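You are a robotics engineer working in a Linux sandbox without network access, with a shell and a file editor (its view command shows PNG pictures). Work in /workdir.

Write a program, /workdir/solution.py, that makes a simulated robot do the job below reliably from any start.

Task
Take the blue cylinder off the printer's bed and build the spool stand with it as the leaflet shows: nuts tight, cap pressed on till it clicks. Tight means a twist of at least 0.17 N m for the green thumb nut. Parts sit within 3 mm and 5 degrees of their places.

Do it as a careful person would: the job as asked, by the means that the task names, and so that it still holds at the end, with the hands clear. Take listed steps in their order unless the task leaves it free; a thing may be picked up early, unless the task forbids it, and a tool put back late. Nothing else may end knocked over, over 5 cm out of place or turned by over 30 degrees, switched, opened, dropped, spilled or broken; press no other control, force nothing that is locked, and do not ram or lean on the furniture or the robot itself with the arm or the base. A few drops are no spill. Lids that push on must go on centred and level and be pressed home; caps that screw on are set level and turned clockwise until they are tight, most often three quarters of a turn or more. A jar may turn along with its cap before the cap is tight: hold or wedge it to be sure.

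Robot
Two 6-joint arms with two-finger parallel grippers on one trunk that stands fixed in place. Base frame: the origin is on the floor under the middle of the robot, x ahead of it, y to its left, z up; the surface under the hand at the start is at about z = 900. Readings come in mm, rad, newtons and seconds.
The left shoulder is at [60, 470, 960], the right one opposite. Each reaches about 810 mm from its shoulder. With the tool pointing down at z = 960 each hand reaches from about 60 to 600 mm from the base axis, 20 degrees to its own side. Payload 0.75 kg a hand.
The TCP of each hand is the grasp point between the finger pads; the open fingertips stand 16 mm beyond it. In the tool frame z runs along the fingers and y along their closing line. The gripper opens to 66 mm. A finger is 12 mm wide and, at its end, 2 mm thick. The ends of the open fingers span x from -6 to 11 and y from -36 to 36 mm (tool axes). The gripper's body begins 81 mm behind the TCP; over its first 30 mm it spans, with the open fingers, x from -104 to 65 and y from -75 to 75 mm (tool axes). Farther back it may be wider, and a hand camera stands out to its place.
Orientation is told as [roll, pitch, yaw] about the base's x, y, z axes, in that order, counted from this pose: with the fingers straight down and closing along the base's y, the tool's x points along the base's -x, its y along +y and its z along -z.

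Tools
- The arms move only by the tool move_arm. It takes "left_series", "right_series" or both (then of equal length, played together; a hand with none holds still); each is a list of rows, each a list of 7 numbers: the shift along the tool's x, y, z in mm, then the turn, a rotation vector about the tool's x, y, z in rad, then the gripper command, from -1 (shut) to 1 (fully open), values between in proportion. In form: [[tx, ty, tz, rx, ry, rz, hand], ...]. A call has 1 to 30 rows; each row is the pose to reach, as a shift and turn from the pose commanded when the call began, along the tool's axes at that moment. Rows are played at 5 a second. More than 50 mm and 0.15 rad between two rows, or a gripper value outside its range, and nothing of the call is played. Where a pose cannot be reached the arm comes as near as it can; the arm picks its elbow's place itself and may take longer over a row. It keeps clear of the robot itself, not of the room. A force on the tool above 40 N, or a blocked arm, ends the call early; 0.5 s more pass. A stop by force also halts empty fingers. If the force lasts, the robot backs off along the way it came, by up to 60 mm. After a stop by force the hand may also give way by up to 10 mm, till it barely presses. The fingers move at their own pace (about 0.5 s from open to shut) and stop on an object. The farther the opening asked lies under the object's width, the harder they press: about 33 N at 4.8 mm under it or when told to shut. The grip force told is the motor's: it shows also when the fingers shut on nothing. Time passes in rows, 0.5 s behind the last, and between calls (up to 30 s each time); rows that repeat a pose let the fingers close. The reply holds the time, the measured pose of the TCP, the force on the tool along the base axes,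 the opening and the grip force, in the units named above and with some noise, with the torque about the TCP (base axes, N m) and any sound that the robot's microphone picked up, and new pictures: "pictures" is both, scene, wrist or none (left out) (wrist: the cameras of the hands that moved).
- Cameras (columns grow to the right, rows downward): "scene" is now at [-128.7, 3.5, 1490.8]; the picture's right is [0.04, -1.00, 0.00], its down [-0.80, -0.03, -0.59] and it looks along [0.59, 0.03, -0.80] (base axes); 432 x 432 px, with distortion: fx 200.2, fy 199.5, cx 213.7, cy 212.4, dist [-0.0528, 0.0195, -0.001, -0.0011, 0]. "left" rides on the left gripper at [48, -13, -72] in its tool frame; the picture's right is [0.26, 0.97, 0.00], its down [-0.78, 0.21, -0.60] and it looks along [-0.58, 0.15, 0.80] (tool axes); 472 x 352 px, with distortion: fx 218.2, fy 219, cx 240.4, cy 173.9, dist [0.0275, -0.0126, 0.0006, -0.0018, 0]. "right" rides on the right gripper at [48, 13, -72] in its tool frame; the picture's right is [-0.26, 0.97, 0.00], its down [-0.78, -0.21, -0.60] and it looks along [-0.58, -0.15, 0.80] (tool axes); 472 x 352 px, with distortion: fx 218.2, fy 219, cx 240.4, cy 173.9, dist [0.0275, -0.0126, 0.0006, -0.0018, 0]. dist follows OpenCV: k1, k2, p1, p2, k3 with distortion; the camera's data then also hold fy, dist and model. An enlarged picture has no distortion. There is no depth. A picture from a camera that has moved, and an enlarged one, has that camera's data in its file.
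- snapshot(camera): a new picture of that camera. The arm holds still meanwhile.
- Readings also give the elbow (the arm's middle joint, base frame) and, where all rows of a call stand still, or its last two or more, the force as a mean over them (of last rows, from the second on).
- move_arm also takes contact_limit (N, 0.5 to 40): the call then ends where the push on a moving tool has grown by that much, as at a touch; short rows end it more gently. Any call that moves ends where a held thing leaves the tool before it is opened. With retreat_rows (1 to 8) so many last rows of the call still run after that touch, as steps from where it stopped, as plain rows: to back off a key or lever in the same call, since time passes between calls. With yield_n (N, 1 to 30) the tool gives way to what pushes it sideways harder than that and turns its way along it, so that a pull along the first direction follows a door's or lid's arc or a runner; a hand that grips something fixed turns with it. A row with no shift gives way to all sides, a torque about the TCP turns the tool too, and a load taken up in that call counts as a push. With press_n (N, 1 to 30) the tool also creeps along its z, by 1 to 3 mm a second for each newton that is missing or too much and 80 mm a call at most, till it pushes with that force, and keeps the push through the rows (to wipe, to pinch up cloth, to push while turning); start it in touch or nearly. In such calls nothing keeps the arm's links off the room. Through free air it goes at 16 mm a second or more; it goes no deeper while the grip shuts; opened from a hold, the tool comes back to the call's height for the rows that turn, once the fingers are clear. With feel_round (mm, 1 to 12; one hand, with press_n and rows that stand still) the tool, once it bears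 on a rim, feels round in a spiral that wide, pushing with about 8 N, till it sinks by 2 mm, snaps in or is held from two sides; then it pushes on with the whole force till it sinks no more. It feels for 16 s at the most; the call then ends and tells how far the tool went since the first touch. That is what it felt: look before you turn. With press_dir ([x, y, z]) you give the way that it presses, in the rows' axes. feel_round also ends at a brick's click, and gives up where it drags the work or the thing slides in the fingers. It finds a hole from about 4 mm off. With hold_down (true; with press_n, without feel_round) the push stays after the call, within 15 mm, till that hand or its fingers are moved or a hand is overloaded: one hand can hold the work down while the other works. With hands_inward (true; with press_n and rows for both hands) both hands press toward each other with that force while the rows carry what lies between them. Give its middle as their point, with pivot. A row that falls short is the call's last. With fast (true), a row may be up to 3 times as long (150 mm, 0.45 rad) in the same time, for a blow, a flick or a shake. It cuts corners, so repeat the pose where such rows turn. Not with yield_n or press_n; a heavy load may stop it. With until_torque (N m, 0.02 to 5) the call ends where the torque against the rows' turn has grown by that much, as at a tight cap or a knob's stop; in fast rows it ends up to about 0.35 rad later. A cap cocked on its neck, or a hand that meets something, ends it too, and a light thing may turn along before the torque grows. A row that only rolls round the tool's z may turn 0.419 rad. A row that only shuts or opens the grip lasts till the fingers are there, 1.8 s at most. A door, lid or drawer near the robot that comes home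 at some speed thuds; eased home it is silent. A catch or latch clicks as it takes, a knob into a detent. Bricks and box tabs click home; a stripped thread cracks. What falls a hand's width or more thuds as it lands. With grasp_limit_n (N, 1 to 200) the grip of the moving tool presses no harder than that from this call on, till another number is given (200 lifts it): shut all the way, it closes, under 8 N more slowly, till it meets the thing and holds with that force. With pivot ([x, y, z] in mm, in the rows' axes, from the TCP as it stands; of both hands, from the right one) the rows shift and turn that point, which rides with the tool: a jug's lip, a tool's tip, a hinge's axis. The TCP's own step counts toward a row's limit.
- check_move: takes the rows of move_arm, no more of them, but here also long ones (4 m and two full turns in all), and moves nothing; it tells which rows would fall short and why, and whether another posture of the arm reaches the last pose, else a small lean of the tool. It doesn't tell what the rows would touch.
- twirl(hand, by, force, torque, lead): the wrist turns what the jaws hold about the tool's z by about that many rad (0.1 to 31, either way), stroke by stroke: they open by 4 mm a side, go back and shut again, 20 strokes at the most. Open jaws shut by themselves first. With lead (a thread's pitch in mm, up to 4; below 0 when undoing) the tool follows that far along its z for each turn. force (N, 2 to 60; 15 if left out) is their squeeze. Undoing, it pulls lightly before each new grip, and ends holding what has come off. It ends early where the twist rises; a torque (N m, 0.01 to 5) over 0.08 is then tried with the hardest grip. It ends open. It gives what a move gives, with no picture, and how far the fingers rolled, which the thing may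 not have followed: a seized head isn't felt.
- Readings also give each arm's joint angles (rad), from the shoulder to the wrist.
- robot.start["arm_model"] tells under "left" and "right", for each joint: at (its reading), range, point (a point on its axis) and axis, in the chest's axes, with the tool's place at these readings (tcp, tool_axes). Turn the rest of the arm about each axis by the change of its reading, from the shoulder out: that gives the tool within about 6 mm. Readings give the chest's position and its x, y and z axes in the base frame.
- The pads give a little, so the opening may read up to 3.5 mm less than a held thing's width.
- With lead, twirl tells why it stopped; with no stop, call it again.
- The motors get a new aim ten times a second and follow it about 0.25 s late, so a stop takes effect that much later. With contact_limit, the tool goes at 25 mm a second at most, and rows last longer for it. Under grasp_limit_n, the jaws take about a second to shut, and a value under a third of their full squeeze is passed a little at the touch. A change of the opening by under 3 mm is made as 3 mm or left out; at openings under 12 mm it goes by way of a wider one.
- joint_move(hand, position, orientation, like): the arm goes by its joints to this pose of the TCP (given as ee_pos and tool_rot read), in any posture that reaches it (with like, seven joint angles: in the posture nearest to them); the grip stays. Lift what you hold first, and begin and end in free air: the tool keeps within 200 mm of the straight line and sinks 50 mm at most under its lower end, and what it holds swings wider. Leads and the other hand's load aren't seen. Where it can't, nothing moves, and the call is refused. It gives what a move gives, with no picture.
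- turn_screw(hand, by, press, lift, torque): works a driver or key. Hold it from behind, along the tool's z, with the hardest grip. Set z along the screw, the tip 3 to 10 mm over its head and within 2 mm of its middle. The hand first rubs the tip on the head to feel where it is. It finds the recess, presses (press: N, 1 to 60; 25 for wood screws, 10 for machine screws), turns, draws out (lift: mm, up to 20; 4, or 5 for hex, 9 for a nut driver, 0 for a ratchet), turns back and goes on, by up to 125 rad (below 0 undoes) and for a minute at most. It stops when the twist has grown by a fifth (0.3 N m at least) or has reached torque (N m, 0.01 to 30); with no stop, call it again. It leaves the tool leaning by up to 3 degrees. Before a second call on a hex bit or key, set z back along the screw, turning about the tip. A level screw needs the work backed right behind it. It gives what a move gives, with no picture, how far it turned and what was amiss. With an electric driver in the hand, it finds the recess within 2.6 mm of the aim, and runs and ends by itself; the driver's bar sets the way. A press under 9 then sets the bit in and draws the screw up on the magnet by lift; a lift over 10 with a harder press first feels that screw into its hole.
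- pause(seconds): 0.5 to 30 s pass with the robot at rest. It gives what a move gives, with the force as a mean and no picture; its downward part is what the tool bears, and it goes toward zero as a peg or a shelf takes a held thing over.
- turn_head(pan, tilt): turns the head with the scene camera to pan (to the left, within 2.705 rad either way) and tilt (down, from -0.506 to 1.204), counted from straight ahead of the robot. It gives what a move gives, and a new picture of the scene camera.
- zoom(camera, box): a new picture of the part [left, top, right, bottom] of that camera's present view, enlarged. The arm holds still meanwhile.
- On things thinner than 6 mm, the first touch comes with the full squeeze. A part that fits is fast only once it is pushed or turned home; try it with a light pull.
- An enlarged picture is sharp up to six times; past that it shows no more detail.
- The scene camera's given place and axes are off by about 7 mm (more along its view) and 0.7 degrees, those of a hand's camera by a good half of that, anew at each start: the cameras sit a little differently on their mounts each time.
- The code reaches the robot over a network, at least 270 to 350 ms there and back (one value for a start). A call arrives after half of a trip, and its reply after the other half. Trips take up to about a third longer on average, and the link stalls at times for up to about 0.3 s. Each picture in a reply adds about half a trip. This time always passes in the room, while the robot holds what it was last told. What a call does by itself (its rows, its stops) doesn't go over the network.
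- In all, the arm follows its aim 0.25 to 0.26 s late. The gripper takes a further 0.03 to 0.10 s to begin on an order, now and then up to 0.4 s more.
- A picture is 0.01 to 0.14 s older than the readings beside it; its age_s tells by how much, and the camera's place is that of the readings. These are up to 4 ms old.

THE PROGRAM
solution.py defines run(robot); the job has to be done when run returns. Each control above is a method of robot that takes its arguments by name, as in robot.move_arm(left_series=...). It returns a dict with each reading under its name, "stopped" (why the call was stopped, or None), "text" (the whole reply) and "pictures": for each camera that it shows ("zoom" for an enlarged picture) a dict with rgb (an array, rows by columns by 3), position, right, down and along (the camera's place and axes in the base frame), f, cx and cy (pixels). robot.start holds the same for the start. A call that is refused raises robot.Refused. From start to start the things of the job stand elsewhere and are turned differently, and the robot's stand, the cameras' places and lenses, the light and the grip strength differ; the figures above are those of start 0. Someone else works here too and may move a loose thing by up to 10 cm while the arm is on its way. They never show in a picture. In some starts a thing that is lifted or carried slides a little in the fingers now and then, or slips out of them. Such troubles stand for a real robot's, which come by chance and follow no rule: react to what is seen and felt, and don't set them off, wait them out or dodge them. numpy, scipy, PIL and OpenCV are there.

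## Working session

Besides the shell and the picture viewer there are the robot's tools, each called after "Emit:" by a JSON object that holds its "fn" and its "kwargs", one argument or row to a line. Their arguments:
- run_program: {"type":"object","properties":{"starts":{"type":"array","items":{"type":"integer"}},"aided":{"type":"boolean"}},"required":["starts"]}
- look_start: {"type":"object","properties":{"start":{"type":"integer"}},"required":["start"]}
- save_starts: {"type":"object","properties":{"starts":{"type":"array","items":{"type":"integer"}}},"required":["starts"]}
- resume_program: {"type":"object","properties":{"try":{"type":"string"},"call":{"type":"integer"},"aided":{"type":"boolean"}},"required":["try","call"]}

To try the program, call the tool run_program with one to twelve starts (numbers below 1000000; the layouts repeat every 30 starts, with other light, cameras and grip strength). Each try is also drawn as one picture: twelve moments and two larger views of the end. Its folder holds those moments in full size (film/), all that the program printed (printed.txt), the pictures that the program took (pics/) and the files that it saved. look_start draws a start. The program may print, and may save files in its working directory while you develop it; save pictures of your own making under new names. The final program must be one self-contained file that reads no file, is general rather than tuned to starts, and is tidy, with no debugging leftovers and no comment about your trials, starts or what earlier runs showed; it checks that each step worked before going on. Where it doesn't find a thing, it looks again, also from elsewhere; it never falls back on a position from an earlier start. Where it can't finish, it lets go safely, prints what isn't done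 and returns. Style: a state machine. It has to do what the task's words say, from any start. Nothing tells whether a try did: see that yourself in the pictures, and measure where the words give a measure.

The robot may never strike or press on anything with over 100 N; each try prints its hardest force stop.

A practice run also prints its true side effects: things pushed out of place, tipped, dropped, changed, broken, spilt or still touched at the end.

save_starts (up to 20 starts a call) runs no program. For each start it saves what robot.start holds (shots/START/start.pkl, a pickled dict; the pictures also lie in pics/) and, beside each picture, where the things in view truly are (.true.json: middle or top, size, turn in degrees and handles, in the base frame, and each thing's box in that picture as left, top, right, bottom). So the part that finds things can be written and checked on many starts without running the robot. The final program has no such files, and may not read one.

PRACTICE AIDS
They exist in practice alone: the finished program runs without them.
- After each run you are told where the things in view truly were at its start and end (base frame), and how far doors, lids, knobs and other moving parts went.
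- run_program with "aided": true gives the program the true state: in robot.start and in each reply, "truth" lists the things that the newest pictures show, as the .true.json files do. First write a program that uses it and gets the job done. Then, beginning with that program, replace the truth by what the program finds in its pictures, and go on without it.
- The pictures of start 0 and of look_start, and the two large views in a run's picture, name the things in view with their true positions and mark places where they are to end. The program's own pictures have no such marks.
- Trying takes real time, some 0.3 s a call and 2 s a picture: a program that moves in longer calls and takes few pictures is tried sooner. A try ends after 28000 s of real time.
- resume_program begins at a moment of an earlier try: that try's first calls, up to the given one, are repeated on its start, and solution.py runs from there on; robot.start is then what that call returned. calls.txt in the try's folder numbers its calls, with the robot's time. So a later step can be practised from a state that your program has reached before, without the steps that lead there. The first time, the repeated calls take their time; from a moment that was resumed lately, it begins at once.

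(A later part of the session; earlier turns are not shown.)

```bash
cd /workdir && cat src/50_arm.py src/60_plan.py
```

```text
# ---------------------------------------------------------------- driving the robot

JOINT_SIGNS = {"left": np.array([-1, 1, 1, -1, 1, -1]), "right": np.ones(6)}
STIFFNESS = 1000 * np.array([43.0, 265.0, 227.0, 10.4, 37.0, 10.4])
ROWS_PER_CALL = 30


def motor_lead(q, way):
    """How far each motor must be aimed past its angle against weight and friction, going this way."""
    hand = np.sin(q[1] + q[2] + q[4])
    arm = np.sin(q[1] + ELBOW_CRANK) + 0.65 * np.sin(q[1] + q[2]) + 0.15 * hand
    sag = np.array([0, -2.5 - 17.5 * arm, -6.5, 9 * np.sin(q[3]) * np.sin(q[4]), -2.7 * hand, 0])
    return (sag + way * np.array([3, 5.5 + 11 * arm, 8, 2.5, 3.4, 3.2])) / 1000


class Arm:
    """Drives one arm along true joint angles, aiming each motor ahead by what sag and friction take."""

    def __init__(self, rig, side):
        self.rig, self.belief, self.side, self.camera = rig, rig.belief, side, side + " camera"
        self.sag_trim, self.friction_trim = np.zeros(6), np.zeros(6)
        self.command = self.read_pose()
        self.grip = FULL_OPENING
        self.held = None

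    def reading(self, name):
        return np.array(self.rig.reply[f"{self.side}_{name}"], float)

    def read_pose(self):
        return frame(self.reading("ee_pos"), Rotation.from_euler("xyz", self.reading("tool_rot")).as_matrix()) \
            @ turned(y=np.pi)

    def read_joints(self):
        """The joint readings, sharpened by the finer reading of the tool's place."""
        q = np.delete(self.reading("joint angles"), 2) * JOINT_SIGNS[self.side]
        tool = tool_at(self.side, q)
        weights = np.array([10, 10, 10, 2000, 2000, 2000])
        slopes = weights[:, None] * adjoint(inverse(tool)) @ joint_twists(self.side, q)
        misses = weights * to_twist(inverse(tool) @ self.read_pose())
        return q + np.linalg.solve(slopes.T @ slopes + 2000 ** 2 * np.eye(6), slopes.T @ misses)

    @property
    def joints(self):
        return self.belief.joints(self.side)

    @property
    def pose(self):
        return self.belief.pose(self.side)

    @property
    def opening(self):
        return float(self.reading("opening"))

    def solve(self, pose):
        q = joints_for(self.side, pose @ inverse(self.belief.local[self.side]))
        if q is None:
            raise Setback(f"a pose is out of the {self.side} arm's reach")
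        return q

    def aim(self, q, way):
        return q - self.belief.zero[self.side] + motor_lead(q, way) + self.sag_trim + way * self.friction_trim

    def play(self, poses):
        """Sends commanded poses as rows."""
        for first in range(0, len(poses), ROWS_PER_CALL):
            batch = poses[first:first + ROWS_PER_CALL]
            rows = [[*map(float, to_twist(inverse(self.command) @ pose)), 2 * self.grip / FULL_OPENING - 1]
                    for pose in batch]
            reply = self.rig.call("move_arm", **{self.side + "_series": rows})
            self.command = self.read_pose() if reply["stopped"] else batch[-1]
            if reply["stopped"]:
                raise Setback(f"the {self.side} arm was stopped: {reply['stopped']}")

    def follow(self, path, pace=30.0, push=0.0, free=True):
        """Goes through joint angles at a pace in mm a row, pushing down with so many newtons."""
        here, poses = self.joints, [self.command]
        for q in path:
            way = np.clip((q - here) / 0.0008, -1, 1)
            here = np.where(abs(way) == 1, q, here)
            aim = self.aim(q, way)
            load = np.r_[-push * UP, np.cross(tool_at(self.side, q)[:3, 3], -push * UP)]
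            start, end = poses[-1], tool_at(self.side, aim + load @ joint_twists(self.side, q) / STIFFNESS)
            twist = to_twist(inverse(start) @ end)
            count = int(max(length(twist[:3]) / pace, length(twist[3:]) / 0.14)) + 1
            poses += [blend(start, end, (k + 1) / count) for k in range(count)]
        self.play(poses[1:] + poses[-1:])
        if free:
            short = 0.2 * np.clip(path[-1] - self.joints, -0.006, 0.006) * (abs(way) == 1)
            self.sag_trim = np.clip(self.sag_trim + short, -0.007, 0.007)
            self.friction_trim = np.clip(self.friction_trim + way * short, -0.007, 0.007)

    def glide(self, goal, start=None, pace=15.0, **options):
        """Moves the tool along a straight line."""
        start = self.pose if start is None else start
        count = int(length(goal[:3, 3] - start[:3, 3]) / (0.9 * pace)) + 1
        self.follow([self.solve(blend(start, goal, (k + 1) / count)) for k in range(count)], pace, **options)

    def settle(self, goal, across=0.7, upright=1.5, tries=6):
        """Corrects the tool's pose until it is that near to the goal."""
        for _ in range(tries):
            miss = self.pose[:3, 3] - goal[:3, 3]
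            twist = to_twist(inverse(goal) @ self.pose)
            if length(miss[:2]) < across and abs(miss[2]) < upright and length(twist[3:]) < across / 50:
                return True
            self.glide(goal)
        return False

    def swing(self, q):
        """Lets the robot move by its joints, which is the only safe way through a straight wrist."""
        aim = self.aim(q, np.sign(q - self.joints))
        pose = tool_at(self.side, aim)
        angles = Rotation.from_matrix((pose @ turned(y=np.pi))[:3, :3]).as_euler("xyz")
        reply = self.rig.call("joint_move", hand=self.side, position=pose[:3, 3].tolist(), orientation=angles.tolist(),
                              like=np.insert(aim * JOINT_SIGNS[self.side], 2, 0).tolist())
        self.command = self.read_pose() if reply["stopped"] else pose
        if reply["stopped"]:
            raise Setback(f"the {self.side} arm was stopped: {reply['stopped']}")

    def travel(self, route):
        corners = [self.joints] + route
        if all(a[4] * b[4] > 0 and min(abs(a[4]), abs(b[4])) > 0.2 for a, b in zip(corners, route)):
            return self.follow(np.vstack([joint_line(a, b)[1:] for a, b in zip(corners, route)]), pace=45)
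        for q in route:
            if abs(q - self.joints).max() > 0.03:
                self.swing(q)

    def open_to(self, opening):
        self.grip = float(np.clip(opening, 0, FULL_OPENING))
        self.play([self.command] * 2)


def joint_line(start, end):
    return np.linspace(start, end, 2 + int((abs(end - start) / (0.07, 0.07, 0.11, 0.12, 0.12, 0.12)).max()))


class Rig:
    """The robot with its arms and cameras, and the belief that they feed."""

    def __init__(self, robot):
        self.robot, self.reply, self.belief = robot, robot.start, Belief()
        self.arms = {side: Arm(self, side) for side in SIDES}
        self.lenses = {name: View(name, picture) for name, picture in robot.start["pictures"].items()}
        self.heard = ""
        self.note(robot.start)

    def note(self, reply):
        self.reply = reply
        self.heard += reply.get("text", "")
        for side, arm in self.arms.items():
            self.belief.arm_moved(side, arm.read_joints())
        return reply

    def call(self, control, **arguments):
        try:
            return self.note(getattr(self.robot, control)(**arguments))
        except self.robot.Refused as refusal:
            raise Setback(f"{control} was refused: {refusal}") from refusal

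    def face_table(self):
        picture = self.call("turn_head", pan=0.0, tilt=0.7)["pictures"]["scene"]
        axes = Rotation.from_matrix(np.transpose([picture[axis] for axis in ("right", "down", "along")]))
        self.belief.put("scene camera", None, frame(picture["position"], axes.as_matrix()), (5, 5, 8, 0.01, 0.01, 0.01))

    def view(self, camera, points, margin=12.0):
        """An enlarged picture of these points, or None if the camera does not face them."""
        lens, to_camera = self.lenses[kind_of(camera)], inverse(self.belief.pose(camera))
        points = carry(to_camera, points)
        if not lens.sees(points).any():
            return None
        pixels = np.vstack([lens.pixels(points + (k, k, 0)) for k in (-margin, margin)]).clip(0, lens.size)
        half = lens.size * np.clip((np.ptp(pixels, axis=0) / lens.size).max(), 1 / 6, 1) / 2
        middle = np.clip((pixels.min(0) + pixels.max(0)) / 2, half, lens.size - half)
        box = [int(round(edge)) for edge in (*(middle - half), *(middle + half))]
        picture = self.robot.zoom(camera=kind_of(camera), box=box)["pictures"]["zoom"]
        balls, wedges = [], []
        for arm in self.arms.values():
            hand = to_camera @ arm.pose
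            for faces in finger_faces(arm.opening):
                normals = faces[:, :3] @ hand[:3, :3].T
                wedges.append(np.c_[normals, faces[:, 3] + normals @ hand[:3, 3]])
            if arm.camera != camera:
                balls.append(body_balls(arm.side, arm.joints, arm.opening)[2 * len(FINGER_BALLS):])
        balls = np.vstack(balls)
        return View(camera, picture, np.c_[carry(to_camera, balls[:, :3]), balls[:, 3] + 5], wedges)

    def look(self, camera, names, points=None):
        """Measures things in a new picture, and tells which of them it showed where they were expected."""
        if points is None:
            points = np.vstack([carry(self.belief.pose(name), shape_of(name).skin) for name in names])
        view = self.view(camera, points)
        return [name for name in names if view and self.belief.see(view, name)]


# ---------------------------------------------------------------- planning

REST = {"left": np.array([-2.0, -0.12, 1.6, 0, 1.66, 0]), "right": np.array([-0.75, -0.25, 1.65, 0, 1.74, 0])}
LIFT, PULL_IN = np.array([0, -1, 0, 0, 1, 0]), np.array([0, -0.65, 1, 0, -0.35, 0])
SWERVES = np.arange(-1.8, 1.81, 0.15)
STAND_OFF = 65.0
FINGER_COUNT = 2 * len(FINGER_BALLS)


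def pinch(height, lean, depth=9.0, x=0.0, skew=0.0):
    """The tool's pose in a part's frame, with the pads touching it so deep beyond the tool's centre."""
    return tool_pose((x, 0, height), skew, lean) @ frame(-UP * depth)


GRIPS = {
    "cylinder": [pinch(height, lean, 3) for height in (70, 80, 92, 106) for lean in (1.0, 1.15, 1.3, 1.45, 1.55)],
    "clamp": [pinch(23, lean, 6, -STUD_X, skew) for lean in (0.65, 0.78, 0.9, 1.0) for skew in (-0.2, 0, 0.2)],
    "nut": [pinch(11, lean) for lean in (0.4, 0.55, 0.7, 0.8, 0.88)],
    "bearing": [pinch(10.5, lean) for lean in (0.4, 0.55, 0.7, 0.8, 0.88)],
    "platter": [pinch(38, lean, 4) for lean in (0.2, 0.4, 0.55, 0.7, 0.85, 1.0, 1.15)],
    "cap": [pinch(12, lean, 7) for lean in (0.2, 0.4, 0.55, 0.7, 0.8, 0.9)],
}


def backed(pose, distance):
    return pose @ frame(-UP * distance)


class Room:
    """What one arm has to keep clear of, as it stands now."""

    def __init__(self, rig, side, ignore=(), load=None):
        belief, self.side = rig.belief, side
        self.things = [(inverse(belief.pose(name)), shape_of(name)) for name in belief.things()
                       if name not in ignore and name != load]
        self.load = carry(belief.local[load], shape_of(load).skin) if load else np.zeros((0, 3))

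    def gap(self, q, opening):
        """The least distance of the arm and its load from things, and of all but the fingers from the table."""
        balls = body_balls(self.side, q, opening)
        gap = min(40, 2 * (balls[FINGER_COUNT:, 2] - balls[FINGER_COUNT:, 3] - TABLE_Z).min())
        if len(self.load):
            balls = np.vstack([balls, np.pad(carry(tool_at(self.side, q), self.load), ((0, 0), (0, 1)))])
        for to_thing, shape in self.things:
            local = carry(to_thing, balls[:, :3])
            near = length(local) < length(shape.skin).max() + balls[:, 3] + gap
            if near.any():
                gap = min(gap, *((solid.distance(local[near]) - balls[near, 3]).min() for solid in shape.bulk))
        return gap

    def cost(self, pose, opening):
        """How awkward a pose of the tool is: near to things, to full stretch or to a straight wrist."""
        q = joints_for(self.side, pose)
        if q is None or (q < JOINT_LOW).any() or (q > JOINT_HIGH).any() or (abs(q[4]) < 0.25 and abs(q[3]) > 0.02):
            return np.inf
        gap = self.gap(q, opening)
        if gap < -6:
            return np.inf
        return (max(20 - gap, 0) / 7) ** 2 + (max(0.95 - q[2], 0) / 0.25) ** 2 + q[3] ** 2 + 0.1 * q[5] ** 2 \
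            + 3 * max(0.35 - abs(q[4]), 0)

    def best(self, choices, opening):
        """Of several lists of poses, the cost and the index of the least awkward."""
        least, best = np.inf, None
        for index, poses in enumerate(choices):
            total = 0.0
            for pose in poses:
                total += self.cost(pose, opening)
                if total >= least:
                    break
            else:
                least, best = total, index
        return least, best

    def route(self, start, end, opening):
        """Joint angles to pass on the way to others, lifted and pulled in as far as things demand."""
        wanted = min(25, self.gap(start, opening), self.gap(end, opening)) - 1
        far = length(tool_at(self.side, start)[:3, 3] - tool_at(self.side, end)[:3, 3]) > 120
        routes = [] if far else [[end]]
        for height, pull, first, last in itertools.product((1000, 1060, 1120, 1190), (0, 0.5, 1.2), *[(0, 0.25)] * 2):
            aside = np.eye(6)[0] * np.sign(end[0] - start[0])
            routes.append([self.lifted(start + first * aside, height, pull),
                           self.lifted(end - last * aside, height, pull), end])
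        least, best = np.inf, None
        for route in sorted(routes, key=lambda route: length(np.diff([start] + route, axis=0)).sum()):
            path = np.vstack([joint_line(a, b)[1:] for a, b in zip([start] + route, route)])
            way = np.minimum(*(length((path - q) * (450, 450, 300, 150, 150, 80)) for q in (start, end)))
            lack = max((min(25, wanted + 0.15 * gone) - self.gap(q, opening)) for q, gone in zip(path, way))
            if lack < least:
                least, best = lack, route
            if lack <= 0:
                break
        if least > 22:
            raise Setback(f"the {self.side} arm finds no clear way")
        return best

    def lifted(self, q, height, pull):
        q = q + PULL_IN * np.clip(2.0 - q[2], 0, pull)
        while tool_at(self.side, q)[2, 3] < height and q[1] > -0.9:
            q = np.minimum(q + 0.03 * LIFT, JOINT_HIGH)
        return q


def headings(side, name, pose):
    """The ways in which an upright part may be taken to be turned, for an arm to grip it."""
    if kind_of(name) == "clamp":
        return [frame(pose[:3, 3]) @ turned(z=bearing_of(pose[:, 0]) + turn) for turn in (0, np.pi)]
    return [frame(pose[:3, 3]) @ turned(z=heading_to(side, pose[:, 3]) + swerve) for swerve in sorted(SWERVES, key=abs)]


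@dataclass
class Transfer:
    """One arm's way to take a part and set it down; the turns index the part's headings at both ends."""
    cost: float
    side: str
    part: str
    grip: np.ndarray
    take_turn: int
    set_turn: int


WIDTH = {"cylinder": 30.0, "clamp": 18.4, "nut": 24.6, "bearing": 54.6, "platter": 50.0, "cap": 42.2}


def jaw_room(part):
    return min(WIDTH[kind_of(part)] + 20, FULL_OPENING)


def plan_transfer(rig, side, part, source, target, rise):
    """The best grip for taking a part from one pose and lowering it from a rise onto another."""
    room, plans = Room(rig, side, ignore=[part]), []
    sources, targets = headings(side, part, source), headings(side, part, target)
    for grip in GRIPS[kind_of(part)]:
        take, take_turn = room.best([(pose @ grip, backed(pose @ grip, STAND_OFF)) for pose in sources], jaw_room(part))
        if take < np.inf:
            put, set_turn = room.best([(raised(pose @ grip, rise + 15), pose @ grip) for pose in targets],
                                      WIDTH[kind_of(part)] + 8)
            plans.append(Transfer(take + put, side, part, grip, take_turn, set_turn))
    return min(plans, key=lambda plan: plan.cost, default=Transfer(np.inf, side, part, None, 0, 0))


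@dataclass
class Stroke:
    """How an arm turns a nut: with this grip, clockwise from one heading to another."""
    cost: float
    side: str
    grip: np.ndarray
    start: float
    end: float


def plan_stroke(rig, side, nut, seat):
    room, plans = Room(rig, side, ignore=[nut]), []
    angles = heading_to(side, seat) + SWERVES
    for grip in GRIPS["nut"]:
        costs = [room.cost(frame(seat) @ turned(z=angle) @ grip, WIDTH["nut"] + 10) for angle in angles]
        for low, high in itertools.combinations(range(len(angles)), 2):
            cost = max(costs[low:high + 1]) + 8 / (angles[high] - angles[low])
            plans.append(Stroke(cost, side, grip, angles[high], angles[low]))
    return min(plans, key=lambda plan: plan.cost)
```

```bash
cd /workdir && cat src/70_job.py dev/tail.py dev/rep.py dev/core.py dev/tplan.py dev/resid.py build.sh; ls runs; ls runs/014*
```

```text
# ---------------------------------------------------------------- the job

@dataclass
class Step:
    """One picture of the leaflet: a kind of part goes to a seat on a guide, entering it at a height."""
    words: str
    kind: str
    guide: str
    seat: float
    entry: float
    play: float
    x: float = 0.0
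    part: str = None


BENCH = ((230, -580), (700, 480))
NUDGE = (2, 2, 0.05, 0.001, 0.001, 0.03)
IN_HAND = (1.0, 1.0, 1.0, 0.03, 0.03, 0.03)


class Job:
    def __init__(self, robot):
        self.rig = Rig(robot)
        self.belief, self.arms = self.rig.belief, self.rig.arms
        self.steps = [
            Step("cylinder in the ring", "cylinder", "base", PLATE_TOP, 19, 1.2),
            Step("clamp on the studs", "clamp", "base", PLATE_TOP, STUD_TOP, 0.8),
            Step("first nut tight", "nut", "base", PLATE_TOP + POST_HEIGHT, STUD_TOP, 0.7, -STUD_X),
            Step("second nut tight", "nut", "base", PLATE_TOP + POST_HEIGHT, STUD_TOP, 0.7, STUD_X),
            Step("bearing on the shaft", "bearing", "cylinder", 50, CYLINDER_HEIGHT, 1.2),
            Step("platter on the shaft", "platter", "cylinder", 62, CYLINDER_HEIGHT, 1.2),
            Step("cap pressed on", "cap", "cylinder", 120, CYLINDER_HEIGHT, 1.0)]
        self.step = self.transfer = self.arm = None

    def run(self):
        state = self.survey
        while state:
            state = state()

    def move(self, arm, q):
        room = Room(self.rig, arm.side, load=arm.held)
        arm.travel(room.route(arm.joints, q, max(arm.grip, arm.opening)))

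    def rest(self, arm):
        if abs(arm.joints - REST[arm.side]).max() > 0.2:
            self.move(arm, REST[arm.side])

    def tiles(self, middles):
        return [self.rig.view("scene camera", circle(215, 0, 8) + middle) for middle in middles]

    def survey(self):
        for arm in self.arms.values():
            arm.swing(REST[arm.side])
        self.rig.face_table()
        views = self.tiles([(430, 280, 920), (430, -50, 900), (430, -380, 900)])
        self.belief.discover(views[:1] + self.tiles([(330, 450, 980)]), "leaflet", ((220, 150), (450, 650)))
        for name in ("base", "platter", "clamp", "bearing", "cap", "nut a", "nut b"):
            self.belief.discover(views, name, BENCH)
        views = [self.rig.view("scene camera", np.array([(720, -80, 1320), (720, -600, 1320), (720, -300, 950)]))]
        self.belief.discover(views, "printer", ((600, -600), (850, -50)))
        self.belief.discover(views, "cylinder", ((620, -600), (920, -50)), TABLE_Z + BED_HEIGHT)
        return self.calibrate

    def calibrate(self):
        for arm in self.arms.values():
            room, middle = Room(self.rig, arm.side), self.belief.place("base")
            for swerve, lean, distance in ((0, 0.45, 250), (-0.9, 0.6, 170), (0, 0.2, 130), (0.9, 0.6, 170), (0, 0.65, 110)):
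                heading = heading_to(arm.side, middle)
                pose = backed(tool_pose(middle, heading + swerve, lean), distance)
                poses = [frame(-back * turned(z=heading)[:3, 0]) @ pose for back in range(0, 200, 20)]
                pose = next((pose for pose in poses if room.cost(pose, FULL_OPENING) < 2.5), None)
                if pose is not None:
                    self.move(arm, arm.solve(pose))
                    self.rig.look(arm.camera, ["base"])
            self.rest(arm)
        return self.choose

    def seat(self, height):
        guide = self.belief.pose(self.step.guide) @ frame((self.step.x, 0, 0))
        return raised(frame(guide[:3, 3]) @ turned(z=bearing_of(guide[:, 0])), height)

    def rise(self):
        step = self.step
        return {"cylinder": 60, "clamp": 122}.get(step.kind, step.entry - step.seat + 8)

    def choose(self):
        step = self.step = next((step for step in self.steps if not step.part), None)
        if not step:
            return self.finish
        parts = [name for name in self.belief.things() if kind_of(name) == step.kind and not self.belief.parent[name]]
        self.transfer = min((plan_transfer(self.rig, side, part, self.belief.pose(part), self.seat(step.seat), self.rise())
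                             for side in SIDES for part in parts), key=lambda plan: plan.cost)
        self.arm = self.arms[self.transfer.side]
        for arm in self.arms.values():
            if arm is not self.arm:
                self.rest(arm)
        return self.take

    def take(self):
        arm, plan, belief = self.arm, self.transfer, self.belief
        part = plan.part

        def goal():
            return headings(arm.side, part, belief.pose(part))[plan.take_turn] @ plan.grip

        arm.grip = jaw_room(part)
        self.move(arm, arm.solve(backed(goal(), STAND_OFF + (60 if part == "cylinder" else 0))))
        for distance in (25, 0):
            belief.loosen(part, NUDGE)
            if not self.rig.look(arm.camera, [part]):
                self.rest(arm)
                views = self.tiles([belief.place(part)])
                if not belief.discover(views, part, BENCH):
                    raise Setback(f"{part} is lost")
                return self.choose
            arm.glide(backed(goal(), distance))
        arm.settle(goal(), 1.2, 1.2)
        self.rig.look(arm.camera, [part])
        arm.open_to(0)
        belief.loosen(part, NUDGE)
        belief.attach(part, arm.side)
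        arm.held = part
        if part == "cylinder":
            arm.glide(raised(arm.pose, 7))
            arm.glide(raised(backed(arm.pose, 170), 8))
        else:
            arm.glide(raised(arm.pose, 35))
        belief.loosen(part, IN_HAND)
        self.rig.look(arm.camera, [part])
        return self.fit

    def carrying(self, height):
        """The pose of the tool that holds the part upright at a height over its seat."""
        arm, plan = self.arm, self.transfer
        hold = inverse(self.belief.local[plan.part])
        seat = headings(arm.side, plan.part, self.seat(height))[plan.set_turn]
        spin = bearing_of(plan.grip[:, 1]) - bearing_of(hold[:, 1])
        return seat @ turned(z=spin if shape_of(plan.part).round else spin - wrapped(spin, np.pi)) @ hold

    def line_up(self, height):
        arm, step, belief = self.arm, self.step, self.belief
        names = [name for name in ("base", "cylinder", "clamp")
                 if name == "base" or belief.parent[name] == "base"] + [arm.held]
        for _ in range(2):
            belief.loosen(arm.held, np.multiply(IN_HAND, 0.5))
            for camera in (arm.camera, "scene camera"):
                self.rig.look(camera, names)
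            arm.settle(self.carrying(height), step.play)

    def fit(self):
        arm, step, belief = self.arm, self.step, self.belief
        part = arm.held
        top = step.seat + self.rise()
        self.move(arm, arm.solve(self.carrying(top + 12)))
        arm.glide(self.carrying(top))
        if top > step.entry + 10:
            self.line_up(top)
            arm.glide(self.carrying(step.entry + 6))
        self.line_up(step.entry + 4)
        arm.glide(self.carrying(step.seat - 2), self.carrying(step.entry + 4), pace=5, free=False)
        self.rig.look(arm.camera, [part])
        belief.attach(part, "base")
        arm.open_to(WIDTH[step.kind] + 12)
        arm.held = None
        arm.glide(backed(arm.pose, 50))
        belief.loosen("base", NUDGE)
        belief.loosen(part, (1.5, 1.5, 3, 0.01, 0.01, 0.03))
        for camera in ("scene camera", arm.camera):
            self.rig.look(camera, ["base", part])
        step.part = part
        return self.tighten if step.kind == "nut" else self.choose

    def tighten(self):
        step, belief = self.step, self.belief
        plan = min((plan_stroke(self.rig, side, step.part, self.seat(step.seat)[:3, 3]) for side in SIDES),
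                   key=lambda plan: plan.cost)
        arm = self.arms[plan.side]
        if arm is not self.arm:
            self.rest(self.arm)
        self.arm = arm

        def at(heading):
            return frame(belief.place(step.part)) @ turned(z=heading) @ plan.grip

        sweep = np.linspace(plan.start, plan.end, int((plan.start - plan.end) / 0.125) + 2)
        arm.grip = WIDTH["nut"] + 12
        self.move(arm, arm.solve(backed(at(plan.start), 45)))
        arm.glide(at(plan.start))
        T('PLAN', plan.side, plan.cost, np.pi - tilt_of(plan.grip), plan.start - plan.end)
        for k in range(30):
            belief.loosen("base", np.multiply(NUDGE, 0.5))
            belief.loosen(step.part, (0.1, 0.1, 0.5, 0.005, 0.005, 0))
            self.rig.look(arm.camera, ["base", "clamp", step.part], carry(belief.pose(step.part), circle(45, -20, 8)))
            arm.settle(at(plan.start), 1.5, 2, 3)
            arm.open_to(0)
            arm.follow([arm.solve(at(heading)) for heading in sweep[1:]], push=3, free=False)
            lag = wrapped(bearing_of(arm.pose[:, 1]) - bearing_of(at(plan.end)[:, 1]))
            T('STROKE', k, f'lag{lag:.3f}', arm.reading('wrist_torque') * 100, arm.reading('gripper_force'), belief.local[step.part][2, 3].round(2), [(t['centre'], t['yaw']) for t in LOG.truth if 'stand base' in t['name'] or ('nut' in t['name'] and t['centre'][2] > 930)])
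            arm.open_to(WIDTH["nut"] + 12)
            arm.follow([arm.solve(at(heading)) for heading in sweep[-2::-1]])
        return None

    def finish(self):
        for arm in self.arms.values():
            self.rest(arm)


def run(robot):
    Job(robot).run()


# ======== DEV TAIL
import pickle, traceback, time, sys
np.set_printoptions(precision=1, suppress=True, linewidth=220)
TN={'base':'spool stand base','cylinder':'blue cylinder','clamp':'cone clamp','bearing':'platter bearing','platter':'spool platter','nut':'green thumb nut','cap':'end cap'}
MID={'base':31.5,'cylinder':68,'clamp':25,'bearing':6,'platter':26,'nut':7.5,'cap':10.5}
TRACE=open('trace.txt','w')
class Log:
    def __init__(s,robot):
        s.r=robot;s.start=robot.start;s.Refused=robot.Refused;s.f=open('log.pkl','wb');s.n=0;s.truth=[];s.t=0;s.put('start',{},robot.start)
    def put(s,name,kw,r):
        d={k:v for k,v in r.items() if k!='pictures'}
        d['pictures']={c:{k:v for k,v in p.items() if k!='rgb'} for c,p in r.get('pictures',{}).items()}
        pickle.dump((s.n,name,kw,d),s.f);s.f.flush()
        if r.get('truth'): s.truth=r['truth']
        s.t=r.get('time_s',s.t)
    def __getattr__(s,name):
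        def f(**kw):
            s.n+=1
            r=getattr(s.r,name)(**kw);s.put(name,kw,r)
            if name!='zoom':
                extra=[l for l in r['text'].split('\n') if l and not l.startswith(('left_','right_','time_s','chest','head pan','truth'))]
                extra=[l for l in extra if 'mean over' not in l and 'joints allow a turn' not in l]
                if extra: T('   TEXT',' | '.join(extra)[:300])
            return r
        return f
def T(*a):
    print(f'{LOG.n:4d} {LOG.t:6.1f}',*a,file=TRACE);TRACE.flush()
def truth_of(name):
    b=JOB.belief
    if kind_of(name) not in TN or name not in b.local: return ''
    c=carry(b.pose(name),(0,0,MID[kind_of(name)]))
    ts=[t for t in LOG.truth if t['name']==TN[kind_of(name)]]
    if not ts: return ''
    t=min(ts,key=lambda t:length(c-t['centre']))
    return f" e{c-t['centre']} tilt{np.degrees(tilt_of(b.pose(name))):.0f}/{t.get('tilt')}"
def wrap(cls,name,after):
    old=getattr(cls,name)
    def new(self,*a,**k):
        r=old(self,*a,**k);after(self,r,*a,**k);return r
    new.__name__=name
    setattr(cls,name,new)
def snap(b): return dict(parent=dict(b.parent),local=dict(b.local),slot=dict(b.slot),spread=b.spread.astype(np.float32),read=dict(b.read),zero={k:v.copy() for k,v in b.zero.items()})
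wrap(Belief,'accept',lambda s,r,view,name,fit:T(f"  see {view.camera[:1]} {name} {'ok' if r else 'NO'} q{fit.quality:.2f} s{fit.share:.2f} c{fit.contrast:.0f}"+truth_of(name)))
wrap(Rig,'view',lambda s,r,*a,**k:r and LOG.put('view',dict(camera=r.camera,balls=r.balls,wedges=r.wedges,belief=snap(s.belief)),{}))
def _fol(s,r,path,*a,**k):
    g=tool_at(s.side,path[-1]);p=tool_at(s.side,s.joints)
    T(f"  go {s.side[0]} {g[:3,3]} miss{p[:3,3]-g[:3,3]} dq{((s.joints-path[-1])*1000).round().astype(int)} F{s.reading('ft_force').round().astype(int)} Tz{s.reading('wrist_torque')[2]} o{s.opening}")
    LOG.put('cmd',dict(side=s.side,command=s.command,read=s.belief.read[s.side],goal=path[-1]-s.belief.zero[s.side],free=k.get('free',True)),{})
wrap(Arm,'follow',_fol)
wrap(Arm,'swing',lambda s,r,q:T(f"  swing {s.side[0]} {(q*100).astype(int)} dq{((s.joints-q)*1000).round().astype(int)}"))
wrap(Arm,'open_to',lambda s,r,o:T(f"  grip {s.side[0]} {o} -> {s.opening} {s.reading('gripper_force')}"))
def _state(name):
    old=getattr(Job,name)
    def new(self,*a):
        t=self.transfer
        T('STATE',name,self.step and self.step.words,t and t.grip is not None and f"{t.side} {t.part} cost{t.cost:.1f} lean{np.pi-tilt_of(t.grip):.2f} h{t.grip[2,3]:.0f} turns{t.take_turn},{t.set_turn}",*a)
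        try: return old(self,*a)
        except Setback as e:
            T('SETBACK',e);print(f'[{LOG.n}] {name}: {e}');raise
    new.__name__=name
    setattr(Job,name,new)
for _n in ('survey','calibrate','choose','take','fit','tighten','press','finish','recover','inspect','relay','check'):
    if hasattr(Job,_n): _state(_n)
def run(robot):
    global LOG,JOB
    LOG=Log(robot);t0=time.process_time()
    try:
        JOB=Job(LOG);JOB.run()
    except Exception:
        print(traceback.format_exc()[-700:]);T(traceback.format_exc())
    T('zero',{k:(v*1000).round() for k,v in JOB.belief.zero.items()})
    print('calls',LOG.n,'cpu',round(time.process_time()-t0))
"""python3 rep.py RUN call[:name,name] ... -> /tmp/m.png ; prior in magenta, fit in cyan"""
from core import *
def rundir(r): return r if r.startswith('/') else glob.glob(f'/workdir/runs/{int(r.split("_")[0]):03d}_start'+(r.split('_')[1] if '_' in r else '*'))[0]
def views(run):
    out={};p=None
    for n,name,kw,d in load(rundir(run)):
        if name=='zoom': p=d['pictures']['zoom']
        if name=='view': out[n]=(p,kw)
    return out
def restore(p,kw):
    b=Belief();b.__dict__.update(pickle.loads(pickle.dumps(kw['belief'])));b.spread=b.spread.astype(float)
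    return b,View(kw['camera'],pic(p),kw['balls'],kw['wedges'])
def dots(im,v,b,n,pose,col,sc):
    o=Outline(v,shape_of(n),pose,b.others_in(v,n,b.place(n)))
    for x,y in ((o.pixels+.5)*sc-.5).round().astype(int): im[y:y+1+(sc>1),x:x+1+(sc>1)]=col
if __name__=='__main__':
    import os
    sc=float(os.environ.get('SC',1.3));V=views(sys.argv[1]);ims=[]
    for a in sys.argv[2:]:
        n,*names=a.split(':');b,v=restore(*V[int(n)])
        im=cv2.resize(v.rgb[...,::-1],None,fx=sc,fy=sc,interpolation=cv2.INTER_CUBIC)
        for m in (names[0].replace('_',' ').split(',') if names else []):
            dots(im,v,b,m,b.relative(m,v.camera)[0],(255,0,255),sc)
            f=b.match(v,m);dots(im,v,b,m,f.pose,(255,255,0),sc)
            print(n,m,b.accept(v,m,f),round(f.quality,2),round(f.share,2),round(f.contrast,1),b.place(m))
        cv2.putText(im,n,(2,14),0,.5,(0,255,255));ims.append(im)
    mont(ims,'/tmp/m.png',min(len(ims),int(os.environ.get('COLS',2))))
import glob,pickle,json,sys,time
for _f in sorted(glob.glob('/workdir/src/*.py')): exec(compile(open(_f).read(),_f,'exec'))
from kin0 import load,pic
from mont import mont
np.set_printoptions(precision=1,suppress=True,linewidth=200)
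TN={'base':'spool stand base','cylinder':'blue cylinder','clamp':'cone clamp','bearing':'platter bearing','platter':'spool platter','nut':'green thumb nut','cap':'end cap','leaflet':'spool stand leaflet','printer':'open glue pot'}
def given(p): return frame(p['position'],Rotation.from_matrix(np.array([p['right'],p['down'],p['along']]).T).as_matrix())
def draw(b,v,names=None,sc=2):
    im=cv2.resize(v.rgb[...,::-1],None,fx=sc,fy=sc,interpolation=cv2.INTER_CUBIC)
    for n in names or b.things():
        o=Outline(v,shape_of(n),b.relative(n,v.camera)[0],b.others_in(v,n,b.place(n)))
        for x,y in ((o.pixels+.5)*sc-.5).astype(int): im[y:y+2,x:x+2]=(255,255,0)
    return im
from core import *
class FakeRig: pass
def scene(s):
    tr=json.load(open(f'/workdir/shots/{s}/pics/000_scene.true.json'))['things']
    g=lambda n:[t for t in tr if t['name']==TN[n]]
    r=FakeRig();b=r.belief=Belief()
    P=lambda t,z=900:frame((*t['centre'][:2],z))@turned(z=np.radians(t.get('yaw') or 0))
    for n in('base','clamp','bearing','platter','cap'): b.put(n,None,P(g(n)[0]),RESTING)
    b.put('cylinder',None,P(g('cylinder')[0],993),RESTING)
    for k,t in zip('ab',g('nut')): b.put('nut '+k,None,P(t),RESTING)
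    if g('leaflet'): b.put('leaflet',None,P(g('leaflet')[0])@turned(z=np.pi/2)@frame((-96.5,-132.5,0)),RESTING)
    b.put('printer',None,frame((*(np.array(g('printer')[0]['centre'][:2])+(115,-277.5)),900)),RESTING)
    return r
if __name__=='__main__':
  for s in map(int,sys.argv[1:]) if len(sys.argv)>1 else range(30):
    r=scene(s);b=r.belief;t0=time.time();out=[];nuts=['nut a','nut b']
    for n,seat,rise in(('cylinder',(0,0,13),60),('clamp',(0,0,13),120),('nut',(-62,0,45),26),('nut',(62,0,45),26),('bearing',(0,0,63),93),('platter',(0,0,75),81),('cap',(0,0,131),25)):
        T=b.pose('base')@frame(seat)
        p=min([plan_transfer(r,h,m,b.pose(m),T,rise) for h in SIDES for m in(nuts if n=='nut' else [n])],key=lambda p:p.cost)
        if n=='nut': nuts.remove(p.part)
        out.append(f"{n[:2]}:{p.side[0]}{p.cost:.0f}"+(f"/{np.pi-tilt_of(p.grip):.2f}" if p.cost<np.inf else '')+(f"h{p.grip[2,3]:.0f}" if n=='cylinder' and p.cost<np.inf else ''))
        b.put(p.part,'base',frame(seat),RESTING)
    print(s,int(time.time()-t0),*out)
from rep import *
import collections
kinds=sys.argv[1].split(',');R=collections.defaultdict(list)
for run in sys.argv[2:]:
    V=views(run)
    for l in open(rundir(run)+'/trace.txt'):
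        w=l.split()
        if len(w)<6 or w[2]!='see' or w[4] not in kinds or int(w[0]) not in V: continue
        m=w[4]+(' '+w[5] if w[4]=='nut' else '');b,v=restore(*V[int(w[0])])
        if m not in b.local: continue
        b.loosen(m,(.5,.5,1,.005,.005,.005));f=b.match(v,m)
        if f.quality<.45: continue
        o=Outline(v,shape_of(m),f.pose,b.others_in(v,m,b.place(m)))
        sc=v.focal[0]/length(carry(f.pose,o.points));g=np.hypot(.3,.12*sc.mean())
        e,found,st=o.nearest_edges(v,shape_of(m).channel,o.pixels,np.ceil(9*g),g)
        for p,x,ok in zip(o.points,((e-o.pixels)*o.across).sum(1)/sc,found):
            r=np.hypot(*p[:2]);r2=np.hypot(abs(p[0])-62,p[1])
            key=('post',round(r2),round(p[2]/8)*8) if r2<9.6 and w[4] in('base','clamp') else ('box',0,round(p[2]/5)*5) if (w[4]=='base' and r>40) or (w[4]=='clamp' and r>31.2) else ('r',round(r/2)*2,round(p[2]/(20 if 55<p[2]<122 else 4))*(20 if 55<p[2]<122 else 4))
            R[(w[4],)+key].append((x,ok,v.camera[0]=='s'))
for k in sorted(R):
    a=np.array(R[k]);out=''
    if len(a)<25: continue
    for s in(0,1):
        c=a[a[:,2]==s];x=c[c[:,1]>0,0]
        out+=f" | n{len(c)} f{c[:,1].mean():.1f} {np.median(x):+.2f}~{np.median(abs(x-np.median(x))):.2f}" if len(x)>3 else ' | -'
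    print(k[0][:3],*k[1:],out)
#!/bin/bash
# usage: ./build.sh [extra files appended]
cd /workdir; cat src/*.py "$@" > solution.py; python3 -m py_compile solution.py; rm -rf __pycache__
002_start1
004_start0
005_start0
006_start0
007_start0
007_start21
008_start0
009_start0
010_start0
010_start12
010_start16
010_start17
010_start20
010_start21
010_start25
010_start3
011_start0
012_start0
013_start0
014_start0
calls.txt
film
film.png
log.pkl
pics
printed.txt
solution.py
trace.txt
```

View /workdir/start0/pics/000_scene.png

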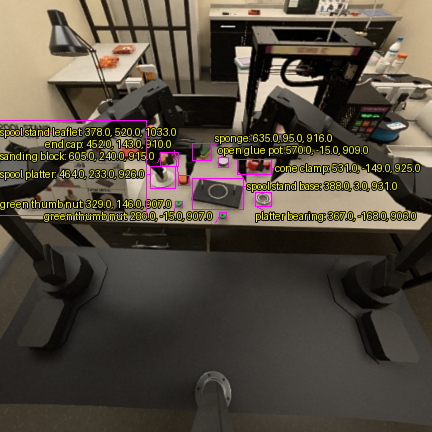

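```bash
cd /workdir && grep -n "STATE\|STROKE\|PLAN\|TEXT\|SETBACK" runs/014_start0/trace.txt | cut -c1-230; sed -n '/^ 186/,/^ 205/p' runs/014_start0/trace.txt | cut -c1-200
```

```text
1:   0    0.0 STATE survey None None
14:   8    6.6 STATE calibrate None None
37:  30   73.3 STATE choose None None
38:  30   73.3 STATE take cylinder in the ring right cylinder cost2.6 lean1.55 h92 turns2,2
50:  41   90.6 STATE fit cylinder in the ring right cylinder cost2.6 lean1.55 h92 turns2,2
81:  61  111.9 STATE choose cylinder in the ring right cylinder cost2.6 lean1.55 h92 turns2,2
82:  61  111.9 STATE take clamp on the studs right clamp cost5.6 lean0.65 h28 turns1,0
95:  73  129.6 STATE fit clamp on the studs right clamp cost5.6 lean0.65 h28 turns1,0
138:  97  161.9 STATE choose clamp on the studs right clamp cost5.6 lean0.65 h28 turns1,0
139:  97  161.9 STATE take first nut tight right nut a cost8.2 lean0.40 h19 turns4,1
150: 107  177.1 STATE fit first nut tight right nut a cost8.2 lean0.40 h19 turns4,1
179: 121  195.0 STATE tighten first nut tight right nut a cost8.2 lean0.40 h19 turns4,1
182: 123  203.2 PLAN right 13.783703085922474 0.7000000000000002 2.5499999999999985
188: 126  210.4 STROKE 0 lag-0.007 [ 24. -20.  26.] 33.3 51.98 [([388.0, 3.0, 931.0], -102.0), ([376.0, -58.0, 959.0], 65.0)]
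196: 131  224.7 STROKE 1 lag-0.008 [ 25. -19.  23.] 33.4 51.67 [([389.0, 3.0, 931.0], -102.0), ([376.0, -58.0, 959.0], -83.0)]
204: 136  239.0 STROKE 2 lag-0.007 [ 17. -16.  22.] 33.3 51.25 [([388.0, 3.0, 931.0], -102.0), ([376.0, -58.0, 958.0], 127.0)]
212: 141  253.3 STROKE 3 lag-0.011 [ 19. -22.  20.] 33.3 50.95 [([388.0, 3.0, 931.0], -102.0), ([376.0, -58.0, 958.0], -22.0)]
220: 146  267.6 STROKE 4 lag-0.008 [ 27. -27.  25.] 32.8 50.54 [([389.0, 3.0, 931.0], -102.0), ([376.0, -58.0, 957.0], -172.0)]
228: 151  281.9 STROKE 5 lag-0.008 [28. -9. 20.] 32.8 50.13 [([389.0, 3.0, 931.0], -102.0), ([376.0, -58.0, 957.0], 38.0)]
236: 156  296.2 STROKE 6 lag-0.013 [ 33. -20.  20.] 33.9 49.73 [([389.0, 3.0, 931.0], -102.0), ([376.0, -58.0, 957.0], -112.0)]
244: 161  310.6 STROKE 7 lag-0.008 [ 40. -25.  24.] 32.9 49.32 [([389.0, 3.0, 931.0], -102.0), ([376.0, -58.0, 956.0], 98.0)]
252: 166  324.8 STROKE 8 lag-0.008 [ 32. -30.  28.] 32.9 48.9 [([389.0, 3.0, 931.0], -102.0), ([376.0, -57.0, 956.0], -53.0)]
260: 171  339.1 STROKE 9 lag-0.013 [ 42. -26.  25.] 33.0 48.48 [([389.0, 3.0, 931.0], -102.0), ([376.0, -57.0, 955.0], 159.0)]
268: 176  353.5 STROKE 10 lag-0.013 [13. -4. 20.] 33.1 48.07 [([389.0, 3.0, 931.0], -102.0), ([376.0, -58.0, 955.0], 10.0)]
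276: 181  368.0 STROKE 11 lag-0.015 [ 22. -29.  25.] 33.0 47.67 [([389.0, 3.0, 931.0], -102.0), ([376.0, -58.0, 954.0], -140.0)]
284: 186  382.5 STROKE 12 lag-0.006 [ 12. -18.  27.] 33.2 47.34 [([389.0, 3.0, 931.0], -102.0), ([376.0, -58.0, 954.0], 71.0)]
292: 191  396.9 STROKE 13 lag-0.006 [ 29. -22.  29.] 33.1 47.03 [([389.0, 3.0, 931.0], -102.0), ([376.0, -58.0, 954.0], -77.0)]
300: 196  411.3 STROKE 14 lag-0.003 [37. -1. 42.] 33.0 46.49 [([389.0, 3.0, 931.0], -102.0), ([376.0, -58.0, 953.0], 169.0)]
307: 201  426.1    TEXT stopped in row 23 (right hand): the held thing left the tool; the commanded pose is now the measured one
308: 201  426.1 SETBACK the right arm was stopped: stopped in row 23 (right hand): the held thing left the tool; the commanded pose is now the measured one
 186  382.5   go r [367.2 -57.  965.2] miss[-0.3  0.1  0.4] dq[-5 -5 -1 20 -6 -1] F[ 0 -8  4] Tz0.27 o23.3
 186  382.5 STROKE 12 lag-0.006 [ 12. -18.  27.] 33.2 47.34 [([389.0, 3.0, 931.0], -102.0), ([376.0, -58.0, 954.0], 71.0)]
 187  383.9   grip r 36.6 -> 35.7 0.0
 188  389.4   go r [377.3 -61.6 965.1] miss[ 0.2 -0.2  0.5] dq[-1  1 -4  1  4  2] F[-11  -8  -3] Tz-0.22 o36.3
 189  389.4   see r base ok q0.67 s0.33 c26 e[-4.4  0.6  0.5] tilt0/0
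 189  389.4   see r clamp NO q0.15 s0.20 c17 e[-2.1  3.9 44. ] tilt5/0
 189  389.4   see r nut a ok q0.73 s0.59 c18 e[-3.1  0.1  0.4] tilt1/0
 190  391.5   grip r 0 -> 23.5 33.1
 191  396.9   go r [367.1 -57.2 965.1] miss[-0.1  0.2  0.4] dq[-6 -6  0 20 -9  0] F[-1 -9  4] Tz0.29 o23.5
 191  396.9 STROKE 13 lag-0.006 [ 29. -22.  29.] 33.1 47.03 [([389.0, 3.0, 931.0], -102.0), ([376.0, -58.0, 954.0], -77.0)]
 192  398.3   grip r 36.6 -> 36.1 0.0
 193  403.8   go r [377.2 -61.8 964.8] miss[-0.5  0.3 -0.8] dq[ 1 -1  6  2 -5 -3] F[-12  -8  -2] Tz-0.25 o36.5
 194  403.8   see r base ok q0.67 s0.34 c28 e[-4.3  0.7  0.5] tilt0/0
 194  403.8   see r clamp NO q0.12 s0.20 c18 e[-0.9  5.  44. ] tilt5/0
 194  403.8   see r nut a ok q0.80 s0.59 c20 e[-3.   0.3 -0.1] tilt1/0
 195  405.9   grip r 0 -> 23.7 32.9
 196  411.3   go r [367.3 -57.1 964.1] miss[-4.8  0.6  1.1] dq[ 4 -8  1 22  3 -3] F[ -5 -12   5] Tz0.42 o23.5
 196  411.3 STROKE 14 lag-0.003 [37. -1. 42.] 33.0 46.49 [([389.0, 3.0, 931.0], -102.0), ([376.0, -58.0, 953.0], 169.0)]
 197  412.7   grip r 36.6 -> 35.9 0.1
 198  418.2   go r [377.4 -61.6 964.3] miss[ 0.1 -0.2  0. ] dq[ 0 -1  1  0 -1  0] F[-12  -9  -2] Tz-0.23 o36.5
 199  418.2   see r base ok q0.66 s0.33 c24 e[-4.3  0.7  0.5] tilt0/0
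 199  418.2   see r clamp NO q0.12 s0.20 c16 e[-1.   4.9 44. ] tilt5/0
 199  418.2   see r nut a ok q0.89 s0.59 c14 e[-3.1  0.3  0.7] tilt1/0
 200  420.3   grip r 0 -> 23.7 32.8
 201  426.1    TEXT stopped in row 23 (right hand): the held thing left the tool; the commanded pose is now the measured one
 201  426.1 SETBACK the right arm was stopped: stopped in row 23 (right hand): the held thing left the tool; the commanded pose is now the measured one
 201  426.1 Traceback (most recent call last):
  File "solution.py", line 1365, in run
    JOB=Job(LOG);JOB.run()
                 ~~~~~~~^^
  File "solution.py", line 1124, in run
    state = state()
  File "solution.py", line 1354, in new
    try: return old(self,*a)
                ~~~^^^^^^^^^
  File "solution.py", line 1282, in tighten
    arm.follow([arm.solve(at(heading)) for heading in sweep[1:]], push=3, free=False)
    ~~~~~~~~~~^^^^^^^^^^^^^^^^^^^^^^^^^^^^^^^^^^^^^^^^^^^^^^^^^^^^^^^^^^^^^^^^^^^^^^^
  File "solution.py", line 1336, in new
    r=old(self,*a,**k);after(self,r,*a,**k);return r
  File "solution.py", line 817, in follow
    self.play(poses[1:] + poses[-1:])
    ~~~~~~~~~^^^^^^^^^^^^^^^^^^^^^^^^
  File "solution.py", line 803, in play
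    raise Setback(f"the {self.side} arm was stopped: {reply['stopped']}")
<run_path>.Setback: the right arm was stopped: stopped in row 23 (right hand): the held thing left the tool; the commanded pose is now the measured one

 201  426.1 zero {'left': array([ 23.,  -2.,  -2., -44.,  43.,  94.]), 'right': array([ 30.,   2.,  -3., -64.,  -3.,  20.])}
```

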